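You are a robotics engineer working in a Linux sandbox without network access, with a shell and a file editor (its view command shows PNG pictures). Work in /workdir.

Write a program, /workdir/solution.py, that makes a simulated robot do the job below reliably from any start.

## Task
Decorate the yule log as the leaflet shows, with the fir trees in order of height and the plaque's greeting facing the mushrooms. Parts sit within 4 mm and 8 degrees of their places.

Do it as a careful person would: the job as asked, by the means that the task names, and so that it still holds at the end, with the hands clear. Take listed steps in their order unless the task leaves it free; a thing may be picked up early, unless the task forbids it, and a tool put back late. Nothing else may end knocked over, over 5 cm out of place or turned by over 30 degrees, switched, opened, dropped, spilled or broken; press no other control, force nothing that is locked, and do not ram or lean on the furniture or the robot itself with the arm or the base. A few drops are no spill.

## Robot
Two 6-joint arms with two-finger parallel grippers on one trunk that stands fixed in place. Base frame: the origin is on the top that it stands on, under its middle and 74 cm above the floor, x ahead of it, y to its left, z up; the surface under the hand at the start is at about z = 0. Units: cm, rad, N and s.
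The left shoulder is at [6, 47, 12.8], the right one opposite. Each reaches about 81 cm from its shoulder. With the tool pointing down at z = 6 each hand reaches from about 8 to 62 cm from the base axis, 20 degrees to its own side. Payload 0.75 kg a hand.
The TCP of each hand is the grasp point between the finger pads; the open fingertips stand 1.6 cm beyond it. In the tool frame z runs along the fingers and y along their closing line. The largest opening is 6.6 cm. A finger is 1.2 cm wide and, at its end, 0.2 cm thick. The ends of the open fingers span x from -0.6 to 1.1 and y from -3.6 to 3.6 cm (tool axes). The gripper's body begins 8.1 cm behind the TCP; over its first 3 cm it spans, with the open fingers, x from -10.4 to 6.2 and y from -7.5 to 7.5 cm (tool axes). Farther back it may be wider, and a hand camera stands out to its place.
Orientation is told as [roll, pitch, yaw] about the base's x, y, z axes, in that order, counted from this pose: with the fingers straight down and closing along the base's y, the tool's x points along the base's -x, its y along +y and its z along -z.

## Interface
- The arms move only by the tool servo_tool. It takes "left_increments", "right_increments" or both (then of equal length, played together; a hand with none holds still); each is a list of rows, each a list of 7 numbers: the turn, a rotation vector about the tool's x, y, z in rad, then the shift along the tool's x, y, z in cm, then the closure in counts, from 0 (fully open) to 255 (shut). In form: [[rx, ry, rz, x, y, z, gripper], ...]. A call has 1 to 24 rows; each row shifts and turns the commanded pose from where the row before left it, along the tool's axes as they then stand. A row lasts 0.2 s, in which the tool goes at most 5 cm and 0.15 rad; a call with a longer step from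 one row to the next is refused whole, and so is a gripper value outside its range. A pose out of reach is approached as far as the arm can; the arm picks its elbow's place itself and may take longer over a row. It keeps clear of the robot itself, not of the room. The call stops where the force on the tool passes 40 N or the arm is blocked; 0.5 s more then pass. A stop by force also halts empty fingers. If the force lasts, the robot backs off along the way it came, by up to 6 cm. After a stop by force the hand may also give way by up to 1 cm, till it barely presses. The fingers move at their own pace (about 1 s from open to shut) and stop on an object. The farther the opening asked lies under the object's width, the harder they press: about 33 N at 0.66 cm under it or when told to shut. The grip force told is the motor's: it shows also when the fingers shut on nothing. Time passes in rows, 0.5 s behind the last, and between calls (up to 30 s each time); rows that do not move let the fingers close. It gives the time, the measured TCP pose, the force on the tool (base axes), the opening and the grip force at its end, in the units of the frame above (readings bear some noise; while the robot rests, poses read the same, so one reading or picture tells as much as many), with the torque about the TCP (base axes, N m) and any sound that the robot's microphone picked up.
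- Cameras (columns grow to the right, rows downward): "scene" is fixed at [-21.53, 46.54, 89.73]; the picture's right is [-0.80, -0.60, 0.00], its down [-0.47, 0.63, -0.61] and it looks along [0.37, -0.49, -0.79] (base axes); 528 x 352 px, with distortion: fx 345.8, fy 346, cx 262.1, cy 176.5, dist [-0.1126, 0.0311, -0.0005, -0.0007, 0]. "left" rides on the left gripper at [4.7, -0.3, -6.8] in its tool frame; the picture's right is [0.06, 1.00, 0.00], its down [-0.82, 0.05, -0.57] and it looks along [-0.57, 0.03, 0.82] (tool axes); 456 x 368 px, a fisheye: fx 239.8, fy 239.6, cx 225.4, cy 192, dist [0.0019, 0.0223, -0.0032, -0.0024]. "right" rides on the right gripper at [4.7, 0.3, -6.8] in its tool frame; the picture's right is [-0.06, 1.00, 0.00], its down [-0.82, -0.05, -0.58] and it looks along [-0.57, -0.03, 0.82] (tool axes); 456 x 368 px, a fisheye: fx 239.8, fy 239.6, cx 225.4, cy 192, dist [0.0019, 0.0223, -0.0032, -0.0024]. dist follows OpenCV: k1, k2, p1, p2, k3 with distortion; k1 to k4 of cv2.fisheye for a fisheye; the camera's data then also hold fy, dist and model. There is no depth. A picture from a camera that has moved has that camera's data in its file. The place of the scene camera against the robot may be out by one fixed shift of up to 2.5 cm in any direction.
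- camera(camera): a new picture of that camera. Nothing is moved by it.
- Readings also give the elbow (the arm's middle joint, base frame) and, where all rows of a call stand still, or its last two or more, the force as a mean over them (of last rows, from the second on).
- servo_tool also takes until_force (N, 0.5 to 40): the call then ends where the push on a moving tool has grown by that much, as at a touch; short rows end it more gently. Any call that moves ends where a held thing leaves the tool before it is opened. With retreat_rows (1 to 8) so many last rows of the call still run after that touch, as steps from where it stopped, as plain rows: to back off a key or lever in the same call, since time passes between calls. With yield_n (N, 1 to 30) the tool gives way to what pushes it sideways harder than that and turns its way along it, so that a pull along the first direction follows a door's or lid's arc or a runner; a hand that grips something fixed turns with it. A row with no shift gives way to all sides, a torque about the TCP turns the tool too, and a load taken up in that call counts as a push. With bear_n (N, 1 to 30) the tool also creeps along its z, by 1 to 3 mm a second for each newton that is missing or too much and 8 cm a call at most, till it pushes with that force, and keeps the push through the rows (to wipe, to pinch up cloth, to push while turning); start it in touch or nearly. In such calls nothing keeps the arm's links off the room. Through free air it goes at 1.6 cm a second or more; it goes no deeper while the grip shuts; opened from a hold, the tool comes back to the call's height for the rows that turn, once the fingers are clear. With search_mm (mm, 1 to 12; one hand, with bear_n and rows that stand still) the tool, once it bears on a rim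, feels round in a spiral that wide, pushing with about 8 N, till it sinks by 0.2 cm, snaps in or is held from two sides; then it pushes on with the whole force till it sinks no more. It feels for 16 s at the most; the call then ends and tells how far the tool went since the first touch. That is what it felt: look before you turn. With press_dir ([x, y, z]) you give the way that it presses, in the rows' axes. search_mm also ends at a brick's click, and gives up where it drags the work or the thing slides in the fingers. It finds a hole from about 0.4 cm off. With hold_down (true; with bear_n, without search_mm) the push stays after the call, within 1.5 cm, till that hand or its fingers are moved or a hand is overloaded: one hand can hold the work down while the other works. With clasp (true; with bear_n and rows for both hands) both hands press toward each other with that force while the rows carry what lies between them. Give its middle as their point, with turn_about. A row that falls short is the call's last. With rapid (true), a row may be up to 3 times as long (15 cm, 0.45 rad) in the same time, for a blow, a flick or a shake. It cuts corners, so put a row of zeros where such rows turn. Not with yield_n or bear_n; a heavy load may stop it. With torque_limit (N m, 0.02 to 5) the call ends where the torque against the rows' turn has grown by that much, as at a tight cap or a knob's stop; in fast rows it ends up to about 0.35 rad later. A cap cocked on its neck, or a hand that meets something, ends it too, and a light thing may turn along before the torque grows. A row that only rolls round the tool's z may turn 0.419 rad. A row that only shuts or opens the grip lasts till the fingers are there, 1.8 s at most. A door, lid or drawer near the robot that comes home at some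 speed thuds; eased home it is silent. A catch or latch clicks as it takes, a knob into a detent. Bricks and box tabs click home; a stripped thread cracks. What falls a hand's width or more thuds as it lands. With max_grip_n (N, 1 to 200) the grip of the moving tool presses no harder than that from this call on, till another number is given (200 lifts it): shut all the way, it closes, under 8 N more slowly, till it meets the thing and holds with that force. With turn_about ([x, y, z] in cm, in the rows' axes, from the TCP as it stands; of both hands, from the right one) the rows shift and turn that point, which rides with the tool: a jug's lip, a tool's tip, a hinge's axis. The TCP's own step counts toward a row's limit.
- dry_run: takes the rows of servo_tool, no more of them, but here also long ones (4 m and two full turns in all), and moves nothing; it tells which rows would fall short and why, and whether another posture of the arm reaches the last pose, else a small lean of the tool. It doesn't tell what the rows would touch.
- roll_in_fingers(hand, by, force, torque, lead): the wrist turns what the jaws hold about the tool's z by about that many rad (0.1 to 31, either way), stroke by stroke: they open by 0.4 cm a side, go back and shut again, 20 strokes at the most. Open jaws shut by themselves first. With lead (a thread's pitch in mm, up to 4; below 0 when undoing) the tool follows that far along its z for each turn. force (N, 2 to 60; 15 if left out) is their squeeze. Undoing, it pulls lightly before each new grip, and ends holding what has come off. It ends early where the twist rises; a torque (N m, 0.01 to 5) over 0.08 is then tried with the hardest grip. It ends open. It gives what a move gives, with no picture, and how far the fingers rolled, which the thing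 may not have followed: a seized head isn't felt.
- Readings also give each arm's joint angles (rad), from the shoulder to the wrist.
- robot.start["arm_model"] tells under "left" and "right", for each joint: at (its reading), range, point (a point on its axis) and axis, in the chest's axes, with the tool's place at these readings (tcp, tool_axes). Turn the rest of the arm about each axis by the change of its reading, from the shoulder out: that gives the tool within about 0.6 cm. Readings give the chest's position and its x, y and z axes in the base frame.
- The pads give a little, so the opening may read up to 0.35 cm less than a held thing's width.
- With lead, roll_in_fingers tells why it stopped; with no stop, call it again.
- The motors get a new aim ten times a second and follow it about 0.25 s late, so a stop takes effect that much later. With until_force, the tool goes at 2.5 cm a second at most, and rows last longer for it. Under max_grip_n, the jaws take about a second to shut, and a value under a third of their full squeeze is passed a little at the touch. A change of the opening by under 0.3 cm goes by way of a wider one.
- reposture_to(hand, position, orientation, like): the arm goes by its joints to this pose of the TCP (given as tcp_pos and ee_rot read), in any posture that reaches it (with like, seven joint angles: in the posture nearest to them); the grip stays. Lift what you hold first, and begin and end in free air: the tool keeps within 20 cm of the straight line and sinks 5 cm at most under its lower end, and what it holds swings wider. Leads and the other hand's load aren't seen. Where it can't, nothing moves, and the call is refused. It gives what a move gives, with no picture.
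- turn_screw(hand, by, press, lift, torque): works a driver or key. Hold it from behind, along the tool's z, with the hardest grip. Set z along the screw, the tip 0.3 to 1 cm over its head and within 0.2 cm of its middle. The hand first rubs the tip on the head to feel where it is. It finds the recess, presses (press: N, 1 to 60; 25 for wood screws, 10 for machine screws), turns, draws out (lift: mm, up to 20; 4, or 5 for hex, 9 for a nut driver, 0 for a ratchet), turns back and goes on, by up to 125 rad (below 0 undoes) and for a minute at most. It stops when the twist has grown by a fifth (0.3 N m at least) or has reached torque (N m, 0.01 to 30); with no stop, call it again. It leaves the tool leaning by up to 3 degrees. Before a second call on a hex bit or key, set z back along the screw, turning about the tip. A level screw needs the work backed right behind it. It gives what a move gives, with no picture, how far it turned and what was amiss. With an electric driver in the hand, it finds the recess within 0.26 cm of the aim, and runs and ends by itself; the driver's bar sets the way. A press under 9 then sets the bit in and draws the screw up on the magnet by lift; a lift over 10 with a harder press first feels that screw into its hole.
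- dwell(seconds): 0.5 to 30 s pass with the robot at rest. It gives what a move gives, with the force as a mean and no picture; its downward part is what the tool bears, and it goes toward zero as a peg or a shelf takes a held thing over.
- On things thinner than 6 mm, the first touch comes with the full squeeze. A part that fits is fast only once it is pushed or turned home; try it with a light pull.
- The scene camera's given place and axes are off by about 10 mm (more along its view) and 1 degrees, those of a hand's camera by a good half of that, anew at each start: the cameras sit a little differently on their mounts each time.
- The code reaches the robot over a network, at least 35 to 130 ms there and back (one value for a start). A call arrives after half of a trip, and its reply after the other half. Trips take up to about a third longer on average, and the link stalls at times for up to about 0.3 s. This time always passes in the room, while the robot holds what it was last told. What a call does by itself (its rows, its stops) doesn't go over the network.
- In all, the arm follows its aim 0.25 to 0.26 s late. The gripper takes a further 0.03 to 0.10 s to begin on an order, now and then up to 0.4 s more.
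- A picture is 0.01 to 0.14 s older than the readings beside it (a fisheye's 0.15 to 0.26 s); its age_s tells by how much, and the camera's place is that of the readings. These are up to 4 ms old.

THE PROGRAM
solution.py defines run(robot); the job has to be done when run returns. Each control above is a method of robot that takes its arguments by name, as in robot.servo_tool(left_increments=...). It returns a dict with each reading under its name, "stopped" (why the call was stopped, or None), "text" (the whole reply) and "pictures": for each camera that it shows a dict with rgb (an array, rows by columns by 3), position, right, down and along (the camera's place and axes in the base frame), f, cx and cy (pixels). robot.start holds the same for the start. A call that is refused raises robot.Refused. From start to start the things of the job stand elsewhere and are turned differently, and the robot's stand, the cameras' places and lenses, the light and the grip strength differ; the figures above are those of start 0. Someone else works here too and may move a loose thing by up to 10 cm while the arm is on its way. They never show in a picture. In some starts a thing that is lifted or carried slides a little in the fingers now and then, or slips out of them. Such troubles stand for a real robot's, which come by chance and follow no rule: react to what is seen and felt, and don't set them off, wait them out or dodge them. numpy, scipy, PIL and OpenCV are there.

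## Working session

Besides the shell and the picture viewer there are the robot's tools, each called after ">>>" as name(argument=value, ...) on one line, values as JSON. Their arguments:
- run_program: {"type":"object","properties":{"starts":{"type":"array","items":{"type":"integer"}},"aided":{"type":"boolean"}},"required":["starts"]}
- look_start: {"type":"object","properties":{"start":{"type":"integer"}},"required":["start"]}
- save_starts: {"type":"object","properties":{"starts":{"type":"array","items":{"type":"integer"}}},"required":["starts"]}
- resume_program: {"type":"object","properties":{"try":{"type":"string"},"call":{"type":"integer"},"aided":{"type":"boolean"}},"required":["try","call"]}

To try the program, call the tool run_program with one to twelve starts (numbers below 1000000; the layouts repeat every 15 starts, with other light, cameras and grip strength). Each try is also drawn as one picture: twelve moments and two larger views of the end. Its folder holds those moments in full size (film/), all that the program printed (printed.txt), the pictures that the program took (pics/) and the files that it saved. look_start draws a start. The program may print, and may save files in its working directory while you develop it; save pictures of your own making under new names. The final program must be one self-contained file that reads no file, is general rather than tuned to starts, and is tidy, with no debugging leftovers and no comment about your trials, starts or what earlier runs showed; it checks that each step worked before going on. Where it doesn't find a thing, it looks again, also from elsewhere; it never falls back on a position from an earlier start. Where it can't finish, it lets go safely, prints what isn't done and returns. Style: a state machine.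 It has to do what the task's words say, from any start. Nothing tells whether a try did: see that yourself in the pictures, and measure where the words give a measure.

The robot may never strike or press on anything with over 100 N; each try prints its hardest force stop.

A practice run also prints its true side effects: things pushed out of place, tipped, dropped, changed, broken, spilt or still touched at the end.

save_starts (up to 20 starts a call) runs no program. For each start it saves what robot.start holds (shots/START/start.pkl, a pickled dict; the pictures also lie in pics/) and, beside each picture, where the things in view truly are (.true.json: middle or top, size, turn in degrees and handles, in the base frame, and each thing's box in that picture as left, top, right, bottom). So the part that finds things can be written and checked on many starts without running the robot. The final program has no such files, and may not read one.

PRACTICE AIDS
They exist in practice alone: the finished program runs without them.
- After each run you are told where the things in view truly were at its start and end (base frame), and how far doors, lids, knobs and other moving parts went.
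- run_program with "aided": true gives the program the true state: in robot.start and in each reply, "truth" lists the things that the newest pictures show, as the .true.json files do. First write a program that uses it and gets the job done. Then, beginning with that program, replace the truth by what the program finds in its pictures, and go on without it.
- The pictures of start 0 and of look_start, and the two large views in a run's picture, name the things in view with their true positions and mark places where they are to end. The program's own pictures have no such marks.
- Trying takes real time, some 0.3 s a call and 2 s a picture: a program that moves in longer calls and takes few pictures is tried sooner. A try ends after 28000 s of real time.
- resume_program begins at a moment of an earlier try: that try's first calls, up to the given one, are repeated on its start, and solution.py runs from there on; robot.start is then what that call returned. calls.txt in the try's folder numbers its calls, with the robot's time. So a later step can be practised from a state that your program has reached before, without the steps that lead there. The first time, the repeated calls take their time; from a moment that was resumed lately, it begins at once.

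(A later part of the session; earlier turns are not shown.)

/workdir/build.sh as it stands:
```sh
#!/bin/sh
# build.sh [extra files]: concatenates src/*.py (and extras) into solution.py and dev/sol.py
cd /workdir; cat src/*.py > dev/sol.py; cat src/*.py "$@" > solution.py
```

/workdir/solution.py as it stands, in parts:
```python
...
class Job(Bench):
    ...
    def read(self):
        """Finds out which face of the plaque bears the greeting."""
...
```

```bash
cd /workdir; cat src/50_bench.py src/45_hands.py
```

```text
# ---------------------------------------------------------------- the bench

HANDOVER_COST, PARKING_COST, HOPELESS = 5, 5, 100
TABLE = Thing(None)
HOLDERS = {RACK: ([PLATE, PLATE, PLAQUE], RACK_PITCH, RACK_FLOOR), BLOCK: (TREES, BLOCK_PITCH, 0.6)}


class Move:
    """One grip on a part: the hand, the grip in the part's frame, the part's poses before and after, and its seat."""

    def __init__(self, cost, hand, grip, source, target, seat=None):
        self.cost, self.hand, self.grip, self.source, self.target, self.seat = cost, hand, grip, source, target, seat


def cost_of(moves):
    return sum(move.cost for move in moves) if moves else HOPELESS


class Bench:
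    """What is known to stand where, and how the hands get about among it."""

    def __init__(self, robot):
        self.hands = [Hand(robot, "left"), Hand(robot, "right")]
        self.mast, self.log, self.leaflet = Thing(MAST), Thing(LOG), None
        self.fixtures = [self.mast, Thing(WALL),
                         *(Thing(ARM_BASE, flat_pose(*hand.chain.points[0, :2])) for hand in self.hands)]
        self.steps = leaflet_steps(self.log)
        self.seats = [seat for step in self.steps for seat in step]
        self.holders, self.loose = [], []
        self.shunned = []

    def things(self, *without):
        placed = [seat.part for seat in self.seats if seat.part]
        return [thing for thing in (*self.fixtures, self.log, self.leaflet, *self.holders, *self.loose, *placed)
                if thing is not None and thing not in without]

    def other(self, hand):
        return self.hands[hand is self.hands[0]]

    def lacking(self, shape):
        """How many parts of a shape are still needed and not known to be anywhere."""
        return (sum(seat.shape is shape and not seat.part for seat in self.seats)
                - sum(part.shape is shape for part in self.loose))

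    # ------------------------------------------------------------ keeping track

    def see_seat(self, picture, seat, others=()):
        """A seat's pose as this picture shows it, or None; that is what counts for the hand that took the picture."""
        anchor = seat.anchor
        others, near = [*self.things(anchor), *others], anchor.pose
        for reach in (0, 1.5, 11):
            if reach:
                near = slid([picture], anchor, reach, 0.25 + reach / 25, np.radians(np.arange(-3, 4) * (1 + reach / 2)), others)[0]
            fit = Fit(picture, Thing(anchor.shape, near), (0.4, 0.4, 0.25, 0.006, 0.006, 0.02), (10, 6, 4, 3, 2, 2),
                      others, pivot=near @ pose(seat.local[:3, 3]))
            if fit.holds(30, 0.55):
                anchor.pose = upright(fit.pose)
                for filled in (other for other in self.seats if other.part):
                    filled.part.pose = filled.pose
                return fit.pose @ seat.local
        return None

    def see_holder(self, pictures, shape, sought):
        """Finds the rack or the block anew, with what it holds; a part that is not sought may be in it unseen."""
        contents, pitch, floor = HOLDERS[shape]
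        old = [holder for holder in self.holders if holder.shape is shape]
        held = [part for part in self.loose if any(holder.distance(part.pose[:3, 3]) < 0.5 for holder in old)]
        holder = find_holder(pictures, shape, self.things(*old, *held))
        if holder is None:
            return
        self.loose = [part for part in self.loose if part not in held]
        self.holders = [holder, *(other for other in self.holders if other not in old)]
        wanted = [kind for kind in set(contents) for _ in range(self.lacking(kind))]
        self.loose += find_in_holder(pictures, holder, wanted, pitch, floor, self.things(holder))
        for before, part in itertools.product(old, held):
            turn = flat_pose(0, 0, np.pi * (holder.pose[:3, 0] @ before.pose[:3, 0] < 0))
            part.pose = holder.pose @ turn @ inverse(before.pose) @ part.pose
            if part.shape not in sought and self.lacking(part.shape) > 0 and free_of(part.middle, self.loose, 0.5):
                self.loose.append(part)

    def take_stock(self, pictures, shapes):
        """Brings the holders, and the parts of these shapes that stand in them or on the table, up to date."""
        for shape, (contents, _, _) in HOLDERS.items():
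            if sought := [kind for kind in shapes if kind in contents]:
                self.see_holder(pictures, shape, sought)
        for shape in {STEM, CAP} & set(shapes):
            old = [part for part in self.loose if part.shape is shape and part.stands]
            found = find_standing(pictures, shape, self.things(*old))
            self.loose = found + [part for part in self.loose if part not in old or (
                all(np.linalg.norm(part.middle - new.middle) > 2 * shape.radius for new in found)
                and sum(picture.sees(part.middle[None], self.things(part))[0] for picture in pictures) < 2)]

    # ------------------------------------------------------------ moving about

    def travel(self, hand, goal):
        other = self.other(hand)
        obstacles = self.things() + body_of(other.chain, other.q, other.gap) + ([other.carried()] if other.load else [])
        end = hand.chain.posture(goal)
        path = None if end is None else Planner(hand.chain, obstacles, hand.gap, hand.load).route(
            hand.q, end, 2.5 if hand.load else 3.5)
        if path is None:
            raise Trouble(f"the {hand.name} arm finds no clear way")
        hand.follow(path)

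    def rest(self, hand):
        rest = hand.chain.viewpoint(*REST)
        if np.linalg.norm(hand.pose[:3, 3] - rest[:3, 3]) > 3:
            self.travel(hand, rest)

    def look_at(self, point, headings, tilt, distance):
        """Pictures of a point, one along about each heading (degrees) for which an empty hand finds a place."""
        pictures = []
        for heading in headings:
            options = []
            for hand in (hand for hand in self.hands if not hand.load):
                planner = Planner(hand.chain, self.things(), FULL_GAP)
                for turn, lean, back in itertools.product((0, -25, 25), (0, -15, -30), (0, 4)):
                    view = grip(point, tilt + lean, heading + turn) @ pose((0, 0, -distance - back))
                    cost = planner.stance(view, shifted(view, -UP), shifted(view, 2 * UP))
                    options.append((cost + abs(turn) / 60 - lean / 30 + back / 10 - hand.chain.side * point[1] / 8, hand, view))
            for cost, hand, view in sorted(options, key=lambda option: option[0])[:3]:
                if cost < np.inf:
                    with contextlib.suppress(Trouble):
                        self.rest(self.other(hand))
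                        self.travel(hand, view)
                        hand.set_gap(FULL_GAP)
                        pictures.append(hand.look())
                        break
        return pictures

    # ------------------------------------------------------------ planning

    def stances(self, kind, poses, way, gap, obstacles):
        """For each hand and grip: the least cost of going the tool's way at one of a part's poses, and that pose."""
        planners = {hand: Planner(hand.chain, obstacles, gap) for hand in self.hands}

        def cost(hand, at, grip):
            tried = sum(who is hand and np.abs(inverse(tool) @ at @ grip - np.eye(4)).max(axis=0) @ (1, 1, 1, 0.1) < 0.8
                        for who, tool in self.shunned)
            slope = 0 if kind.half else at[2, 1]
            return planners[hand].stance(*way(at, grip)) + 3 * tried + 20 * slope ** 2

        return {hand: [min(((cost(hand, at, grip), at) for at in poses), key=lambda pair: pair[0], default=(np.inf, None))
                       for _, grip in kind.grips] for hand in self.hands}

    def picks(self, part, obstacles):
        def way(at, grip):
            above, _, around, closing = way_to(part, at, grip)
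            return [closing, above] + ([] if part.stands else [around, shifted(closing, 2.5 * UP)])

        kind = kind_of(part)
        return self.stances(kind, alike(part), way, kind.open_gap, obstacles)

    def places(self, kind, seat, obstacles, onward=0.0):
        """As stances, for putting a part into a seat; each entry also names the seat."""
        def way(at, grip):
            entering = at @ kind.entering(grip) @ grip
            return [at @ grip, shifted(at @ grip, LOOK_HEIGHT * UP)] + [
                shifted(entering, by) for by in ((kind.depth - 0.6) * UP, seat.aside + (kind.depth + HOVER) * UP) if kind.half]

        poses = alike(Thing(seat.shape, seat.pose))
        if seat.anchor is TABLE and kind is LYING.get(seat.shape) and lean_of(seat.pose) < 0.01:
            poses = [T @ resting(seat.shape, lean) for T in poses[::2] for lean in (-SELF_RIGHTING, 0, SELF_RIGHTING)]
        return {hand: [(cost + onward, at, seat) for cost, at in options]
                for hand, options in self.stances(kind, poses, way, kind.loose_gap, obstacles).items()}

    def meeting(self, shape, giver, taker, given, taken, obstacles):
        """The cheapest pose in the air at which one hand can take the part from the other."""
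        gap, best = KINDS[shape].open_gap, (np.inf, None)
        giving = Planner(giver.chain, obstacles, gap)
        for x, y, yaw in itertools.product((15, 19), (-5, 5), np.radians(np.arange(0, 360, 30))):
            at = flat_pose(x, y, yaw, 11.0)
            cost = giving.stance(at @ given, at @ given @ DRAWN_BACK)
            if cost < best[0]:
                body = body_of(giver.chain, giver.chain.posture(at @ given), gap)
                cost += Planner(taker.chain, obstacles + body, gap).stance(at @ taken, at @ taken @ DRAWN_BACK)
                best = min(best, (cost, at), key=lambda pair: pair[0])
        return best

    def handover(self, part, picks, places):
        """The two moves that bring a part to its seat by way of both hands, or None."""
        kind, options = kind_of(part), []
        skin = np.vstack([PALM_SKIN, *(apply(finger.pose, finger.shape.skin(0.8)) for finger in fingers_of(np.eye(4), 1.5))])
        for giver in self.hands:
            taker = self.other(giver)
            for (i, (_, given)), (j, (cost, taken)), turn in itertools.product(enumerate(kind.grips), enumerate(kind.grips), kind.turns):
                cost += picks[giver][i][0] + places[taker][j][0] + 0.2 * kind.grips[i][0]
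                if cost < np.inf:
                    points = apply(turn @ taken, skin)
                    apart = min(thing.distance(points).min() for thing in (Thing(PALM, given), *fingers_of(given, 1.5)))
                    if apart > 1.0:
                        options.append((cost + max(2.5 - apart, 0), giver, taker, i, j, turn))
        for cost, giver, taker, i, j, turn in sorted(options, key=lambda option: option[0])[:8]:
            given, taken = kind.grips[i][1], turn @ kind.grips[j][1]
            extra, at = self.meeting(part.shape, giver, taker, given, taken, self.things(part))
            if at is not None:
                _, target, seat = places[taker][j]
                return [Move(cost, giver, given, picks[giver][i][1], at),
                        Move(extra + HANDOVER_COST, taker, taken, at, target @ inverse(turn), seat)]
        return None

    def single(self, kind, picks, places):
        """The cheapest way to bring a part from one pose to another in one grip."""
        return min((Move(cost + pick[0] + place[0], hand, grip, pick[1], *place[1:]) for hand in self.hands
                    for (cost, grip), pick, place in zip(kind.grips, picks[hand], places[hand])),
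                   key=lambda move: move.cost)

    def free_spots(self, part, margin):
        """Points on the table with that much room around them, the nearest to the part first."""
        points = [np.array([x, y, 0.0]) for x in range(2, 34, 4) for y in range(-40, 41, 4)]
        return sorted((point for point in points if free_of(point, self.things(part), margin)),
                      key=lambda point: np.linalg.norm(point - part.middle))

    def spots(self, part):
        """Where a part can be put down between two grips: the places where it stands, and those where it lies."""
        shape, table = part.shape, self.free_spots(part, 4.0)[:36:3]
        standing = [Seat(shape.kind, shape, TABLE, pose(point)) for point in table if shape in (STEM, CAP)]
        for holder in self.holders:
            contents, pitch, floor = HOLDERS[holder.shape]
            for k, turn in itertools.product((-1, 0, 1), TWO_WAYS if shape in contents else ()):
                spot = Seat(shape.kind, shape, holder, flat_pose(0, k * pitch, turn, floor))
                if all(other.distance(spot.pose[:3, 3]) > 1.5 for other in self.loose if other is not part):
                    standing.append(spot)
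        if kind_of(part) is KINDS[shape]:
            return [standing]
        return [standing, [Seat(shape.kind, shape, TABLE, pose(point, yaw * UP) @ resting(shape, LYING_LEAN[shape]))
                           for point in table for yaw in ROUND[::4]]]

    def parking(self, part, picks, seat):
        """A move to a place from which the part can be gripped better, or None."""
        kind, obstacles = kind_of(part), self.things(part)
        places = {either: self.places(either, seat, obstacles) for either in {kind, KINDS[part.shape]}}
        for spots in self.spots(part):
            before = dict(places)
            for spot in spots:
                parked = Thing(part.shape, spot.pose)
                onward = self.single(kind_of(parked), self.picks(parked, obstacles), before[kind_of(parked)]).cost
                if parked.stands and not part.stands:
                    onward = min(onward, HOPELESS / 4)
                if onward < np.inf:
                    there = self.places(kind, spot, obstacles, onward + PARKING_COST)
                    places[kind] = {hand: [min(pair, key=lambda place: place[0]) for pair in zip(there[hand], places[kind][hand])]
                                    for hand in self.hands}
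            move = self.single(kind, picks, places[kind])
            if move.cost < np.inf:
                return [move]
        return None

    def plan(self, parts, seats):
        """The part to take next, of some that rest alike, and the moves that bring it to one of the seats or nearer."""
        kind = kind_of(parts[0])
        picks = {part: self.picks(part, self.things(part)) for part in parts}
        places = {seat: self.places(kind, seat, self.things(*parts)) for seat in seats}
        ways = {}
        for part, seat in itertools.product(parts, seats):
            move = self.single(kind, picks[part], places[seat])
            passed = self.handover(part, picks[part], places[seat]) if move.cost > HANDOVER_COST else None
            ways[part, seat] = min(passed, [move], key=cost_of)
        count = min(len(parts), len(seats))
        pairs = min((list(zip(some, chosen)) for some in itertools.permutations(parts, count)
                     for chosen in itertools.combinations(seats, count)),
                    key=lambda pairs: sum(cost_of(ways[pair]) for pair in pairs))
        part, seat = max(pairs, key=lambda pair: cost_of(ways[pair]) if ways[pair] else -1)
        return part, ways[part, seat] or self.parking(part, picks[part], seat)


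# ---------------------------------------------------------------- hands

JUST_GRIPPED = variances((0.15, 0.06, 0.15, 0.01, 0.012, 0.01))
PICKED_UP = variances((0.25, 0.06, 0.25, 0.02, 0.06, 0.02))
HELD_FAST = variances((0.02, 0.03, 0.02, 0.005, 0.002, 0.005))
MAY_HAVE_SLID, SLIDE = variances((0.1, 0.02, 0.1, 0.005, 0.02, 0.005)), 0.45


def camera_pose(data):
    axes = np.transpose([data["right"], data["down"], data["along"]])
    return pose(data["position"], Rotation.from_matrix(axes).as_rotvec())


class Hand(Arm):
    """An arm with its camera and the part that it holds."""

    def __init__(self, robot, name):
        super().__init__(robot, name)
        self.eye = Eye(name, self.chain)
        self.load, self.doubt = None, JUST_GRIPPED
        self.tool_from_camera = inverse(camera_pose(robot.start["pictures"][name])) @ self.chain.read_pose(self.q)

    def look(self):
        data = self.robot.camera(camera=self.name)["pictures"][self.name]
        q = self.chain.solve(camera_pose(data) @ self.tool_from_camera, self.q)
        self.q = self.q if q is None else q
        return Picture(data, self.eye, self.q, self.gap)

    def sweep(self, view):
        """Goes straight to a viewpoint high above everything, and looks."""
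        goal = self.chain.viewpoint(*view)
        if self.pose[0, 3] > 24:
            self.go(shifted(self.pose, (-7, 0, np.clip(27 - self.pose[2, 3], 0, 4))))
        path = self.line(goal, self.chain.posture(goal))
        if path:
            self.follow(path)
        return self.look()

    def back_off(self):
        """Rises clear; near its own base or the mast it first steps away, as the robot may refuse any other move."""
        planner = Planner(self.chain, [], self.gap)
        points = apply(self.chain.read_pose(self.q), planner.hand)
        for zone, margin in planner.zones:
            nearest = points[zone.distance(points).argmin()]
            step = 0.8 * unit((nearest - zone.pose[:3, 3]) * (1, 1, 0)) + 1.5 * UP
            if zone.distance(nearest) < margin + 1.5 and (path := self.line(shifted(self.pose, step))):
                self.send([self.friction.aim(path[-1], np.sign(path[-1] - self.q))])
        self.draw_off(LOOK_HEIGHT * UP)

    def carried(self):
        return Thing(self.load.shape, self.pose @ self.load.pose)

    def putting(self, target, height=0.0):
        """The tool's pose that has the held part that high over the target."""
        return shifted(target, height * UP) @ inverse(self.load.pose)

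    def poise(self, target, height):
        """Brings the held part exactly over the target, coming down to that height as it does."""
        for _ in range(6):
            miss = self.carried().pose[:3, 3] - target[:3, 3]
            if np.hypot(*miss[:2]) < 0.05 and miss[2] < height + 0.13:
                return
            self.go(self.putting(target, max(height, miss[2] - 0.25)))

    def lower(self, target, end):
        """Lowers the held part in small steps to that height over the target, and tells how far above it it stays."""
        start = self.carried().pose[2, 3] - target[2, 3]
        for height in np.linspace(start, end, int((start - end) / 0.4) + 2)[1:]:
            self.go(self.putting(target, height), step=0.25, free=False)
            reached = self.carried().pose[2, 3] - target[2, 3]
            if reached > height + 0.45:
                break
        return reached - end

    def see_load(self, picture, others):
        """Finds anew how the held part lies between the fingers; it may have slid down."""
        if not self.holds():
            raise Trouble(f"the {self.load.shape.kind} has left the fingers")
        self.doubt = self.doubt + HELD_FAST
        down = SLIDE * np.r_[picture.tool[2, :3] * (1, 0, 1), 0, 0, 0]
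        fit = fit_either(picture, self.carried(), others, picture.tool @ pose(CONTACT),
                         self.doubt, self.doubt + MAY_HAVE_SLID + np.outer(down, down))
        if fit.holds(10, 0.45):
            self.load.pose, self.doubt = inverse(picture.tool) @ fit.pose, fit.doubt

    def see_face(self, picture, others):
        """Takes up how a held flat part lies in its own plane, from a picture of the other hand's camera."""
        pivot, others = self.pose @ pose(CONTACT), [*others, *body_of(self.chain, self.q, self.gap)]
        local = inverse(pivot) @ self.carried().pose
        fit = max((Fit(picture, Thing(self.load.shape, pivot @ pose(turn=(0, turn, 0)) @ local),
                       (0.5, 0.2, 0.5, 0.015, 0.1, 0.015), (14, 10, 6, 4, 3, 2), others, pivot, plain=plain)
                   for turn in np.radians([0, -8, 8, -16, 16]) for plain in (False, True)), key=Fit.cover)
        if fit.confirmed(0.7):
            twist = to_twist(inverse(pivot) @ fit.pose @ inverse(local)) * (1, 0, 1, 0, 1, 0)
            self.load.pose, self.doubt = pose(CONTACT) @ from_twist(twist) @ local, JUST_GRIPPED

    def holds(self):
        return self.gap > 0.45 * KINDS[self.load.shape].width

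    def grasp(self, part, others, doubt=JUST_GRIPPED):
        held = inverse(self.pose) @ part.pose
        self.set_gap(0)
        if abs(self.gap - KINDS[part.shape].width + 0.13) > 0.3:
            raise Trouble(f"the {part.shape.kind} is not between the fingers")
        self.load = Thing(part.shape, shifted(held, (0, -apply(held, (0, 0, part.shape.height / 2))[1], 0)))
        self.doubt = doubt
        self.see_load(self.look(), others)

    def let_go(self, gap):
        """Stops pressing, then opens the fingers."""
        self.follow([self.q], free=False)
        self.load = None
        self.set_gap(gap)
```

```bash
cd /workdir; cat dev/trace.py; cat dev/drop.py; cat dev/tr.sh; ./build.sh dev/trace.py; python -c "import ast;ast.parse(open('solution.py').read())"
```

```text
# ---- dev tracing
import pickle, traceback, time
DEV = dict(pics=[], log=[], job=None, moves=[], time=0, state='', truth={})
def _say(*a):
    s = ' '.join(str(x) for x in a); DEV['log'].append(s)
np.set_printoptions(precision=2, suppress=True, linewidth=200)
class _Spy:
    def __init__(self, robot): self.r = robot; self.last = None
    def __getattr__(self, k): return getattr(self.r, k)
    def camera(self, **k): self.last = self.r.camera(**k); return self.last
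    def servo_tool(self, **k):
        r = self.r.servo_tool(**k); DEV['time'] = r['time']
        odd = [l for l in r['text'].split('\n') if any(w in l.lower() for w in ('sound', 'heard', 'thud', 'click', 'short', 'left the'))]
        if r['stopped'] or odd: _say('  !!', [l[:330] for l in odd[:1]] or r['stopped'])
        return r
_look0 = Hand.look
def _look(self):
    p = _look0(self); r = self.robot.last; d = r["pictures"][self.name]; j = DEV['job']
    p.number = len(DEV['pics'])
    DEV['pics'].append(dict(data=d, hand=self.name, q=self.q.copy(), aim=self.aim.copy(), gap=self.gap, truth=r.get('truth'), state=DEV['state'], seat=j.seat.name if j.seat else None,
                            things=[(_shape_name(t.shape), t.pose.copy()) for t in j.things()], load=self.load and (_shape_name(self.load.shape), self.load.pose.copy()),
                            other=(j.other(self).q.copy(), j.other(self).gap), fits=[]))
    msg = f'  pic {p.number} {self.name} tcp {self.pose[:3,3]} gap {self.gap}'
    if r.get('truth') and j.part is not None:
        c = self.carried().middle if self.load else j.part.middle
        t = min(r['truth'], key=lambda x: np.linalg.norm(np.array(x['centre']) - c))
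        lg = [x for x in r['truth'] if x['name'] == 'yule log']
        if lg: DEV['truth']['log'] = flat_pose(*lg[0]['centre'][:2], np.radians(lg[0]['yaw'] + 90))
        msg += f" believed {c} truth {t['name'].split()[-1]} {t['centre']} yaw {t['yaw']} tilt {t['tilt']}"
        if DEV['state'] not in ('fetch', 'views', 'hand_over', 'survey') and 'log' in DEV['truth']: msg += f" onlog {apply(inverse(DEV['truth']['log']), t['centre'])}"
    if DEV['state'] != 'survey': _say(msg)
    return p
Hand.look = _look
def _shape_name(s):
    for k, v in globals().items():
        if v is s: return k
    return f'TREES[{TREES.index(s)}]'
_fit = Fit.__init__
def _fit2(self, picture, thing, *a, **k):
    _fit(self, picture, thing, *a, **k)
    if hasattr(picture, 'number') and not DEV.get('quiet') and DEV['state'] not in ('survey',) and thing.shape.kind != 'finger edges':
        DEV['pics'][picture.number]['fits'].append((_shape_name(thing.shape), self.pose.copy()))
        _say(f'    fit {thing.shape.kind} {self.matched}/{self.expected} mm {10*self.twist[:3]} deg {np.degrees(self.twist[3:])}')
Fit.__init__ = _fit2
_follow = Arm.follow
def _follow2(self, path, *a, **k):
    before = self.pose; q0 = self.q.copy(); st = self.friction.state.copy()
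    try: _follow(self, path, *a, **k)
    finally:
        g = self.chain.true_pose(path[-1]); n = self.pose
        DEV['moves'].append((self.name, q0, np.array(path), self.q.copy(), st, k.get('free', a[0] if a else True), bool(self.load), DEV['state']))
        if DEV['state'] != 'survey': _say(f'  move {self.name} {len(path)} by {g[:3,3]-before[:3,3]} miss mm {10*(n[:3,3]-g[:3,3])} deg {np.degrees(np.linalg.norm(to_twist(inverse(g)@n)[3:])):.1f}')
Arm.follow = _follow2
_aim = Job.aim_at_seat
def _aim2(self, hand):
    _aim(self, hand); c = hand.carried(); T = self.seat.local @ inverse(self.moves[0].target) @ c.pose
    _say(f"    => onlog {apply(T, [0, 0, c.shape.height / 2])} lean {np.degrees(lean_of(T)):.1f}")
Job.aim_at_seat = _aim2
_lett = lettering
def lettering(*a):
    r = _lett(*a); _say('    lettering', a[2], r); return r
def run(robot):
    job = DEV['job'] = Job(_Spy(robot)); state = job.survey; t0 = time.process_time()
    try:
        while state:
            DEV['state'] = state.__name__; _say('==', state.__name__, job.seat.name if job.seat else '', f'cpu {time.process_time()-t0:.0f} t', DEV['time'])
            try: state = state()
            except (Trouble, robot.Refused) as e:
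                _say('## TROUBLE', state.__name__, job.seat.name if job.seat else '', e); print(state.__name__, job.seat.name if job.seat else '', str(e)[-45:])
                state = None if state == job.finish else job.recover
    except Exception:
        _say(traceback.format_exc()); print(traceback.format_exc()[-200:])
    open('trace.txt', 'w').write('\n'.join(DEV['log']) + '\n')
    pickle.dump(dict(start=robot.start, pics=DEV['pics'], moves=DEV['moves'], cal={h.name: (h.eye.mount, h.eye.gain, h.chain.calibration) for h in job.hands}), open('log.pkl', 'wb'))

# dev only: lets parts slip out once during their first travel; the program has to recover
import os
DROP = dict(rng=None, armed=False, done={}, kinds=('plate',), most=dict(tree=3, stem=3, cap=2, plate=2, plaque=1), rows=15)
_send = Arm.send
def _send2(self, aims, **k):
    if DROP['armed'] and getattr(self, 'load', None) and len(rows := self.rows(aims)) > 9:
        k = int(DROP['rng'].integers(1, min(DROP['rows'], len(rows) - 4))); DROP['armed'] = False
        slack = int(255 * (1 - (KINDS[self.load.shape].width + 0.15) / FULL_GAP))
        rows = rows[:k + 6]
        for r in rows[k:]: r[6] = slack
        rows += [[0, 0, 0, 0, 0, 0, slack]] * 2 + [[0, 0, 0, 0, 0, 0, 255]]
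        T = self.chain.read_pose(self.aim)
        r = self.robot.servo_tool(**{self.name + '_increments': rows}); self.take(r)
        for w in rows: T = T @ pose(w[3:6], w[:3])
        self.aim = self.q.copy() if r['stopped'] else self.chain.solve(T, self.q)
        _say('FALL', self.load.shape.kind, 'row', k, 'at', self.carried().middle, 'gap', self.gap)
        raise Trouble('injected slip')
    return _send(self, aims, **k)
Arm.send = _send2
def _skip_seat(job, seat): seat.part = Thing(seat.shape, flat_pose(0, 0, 0, -50)); seat.local = flat_pose(0, 0, 0, -50)
def fetch(self, old=Job.fetch):
    out = old(self); kind = self.part.shape.kind; n = sum(1 for s in self.seats if s.part)
    if kind in DROP['kinds'] and n not in DROP['done'] and list(DROP['done'].values()).count(kind) < DROP['most'][kind]:
        DROP['done'][n] = kind; DROP['armed'] = True
    return out
Job.fetch = fetch
def choose(self, old=Job.choose):
    DROP['armed'] = False
    if self.troubles > 3:
        seat = next(s for s in self.seats if not s.part and s.shape is self.seat.shape); print('GIVEN UP', seat.name); _say('## GIVEN UP', seat.name)
        _skip_seat(self, seat); self.troubles = 0; self.shunned = []
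        if seat.shape is STEM: _skip_seat(self, self.seats[self.seats.index(seat) + 3])
    out = old(self)
    if self.moves: _say('PLAN', self.part.middle, 'lean', round(np.degrees(lean_of(self.part.pose))), [(m.hand.name, round(m.cost, 1), round(np.degrees(np.arccos(-m.grip[2, 2])))) for m in self.moves], self.seat.name, self.seat.pose[:3, 3])
    return out
Job.choose = choose
def inspect(self): return self.finish
Job.inspect = inspect
def survey(self, old=Job.survey):
    out = old(self)
    DROP['rng'] = np.random.default_rng(int(abs(self.hands[0].robot.start['left_tcp_pos'][0]) * 1000))
    for s in self.seats:
        if s.shape.kind not in DROP['kinds']: _skip_seat(self, s)
    return out
Job.survey = survey
def find_fallen(pictures, shape, point, others, old=find_fallen):
    DEV['quiet'] = True; f = old(pictures, shape, point, others); DEV['quiet'] = False
    tr = {tuple(x['centre']): x for p in pictures for x in DEV['pics'][p.number]['truth'] or [] if shape.kind in x['name'] and 'block' not in x['name']}
    t = min(tr.values(), key=lambda x: np.linalg.norm(np.array(x['centre']) - point), default=None)
    _say('FOUND', [p.number for p in pictures], point, f and (f.middle, round(np.degrees(lean_of(f.pose)))), 'truth', t and (t['centre'], t['tilt']))
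    return f
MOST_TROUBLES = 12
def search(self, old=Job.search):
    keep = list(SEARCH_PLACES); SEARCH_PLACES[:] = sorted(keep, key=lambda p: np.linalg.norm(p - self.last_seen))[:3]
    try: return old(self)
    finally: SEARCH_PLACES[:] = keep
Job.search = search
def see_holder(self, *a, old=Job.see_holder):
    skipped = [(s, s.part) for s in self.seats if s.part and s.part.pose[2, 3] < -10]
    for s, _ in skipped: s.part = None
    old(self, *a)
    for s, part in skipped: s.part = part
Job.see_holder = see_holder
#!/bin/sh
grep -E "^(FALL|FOUND|PLAN|## |  !!)" /workdir/runs/$1/trace.txt | sed 's/array(//g; s/np.float64//g; s/mushroom //; s/ fir tree//; s/ end plate//; s/  */ /g; s/## TROUBLE/#/' | grep -v "injected" | grep -v "^PLAN.*lean 0 " | sed 's/\] \(left\|right\|tall\|medium\|small\|middle\) .*/]/' | cut -c1-120 | head -${2:-40}
```

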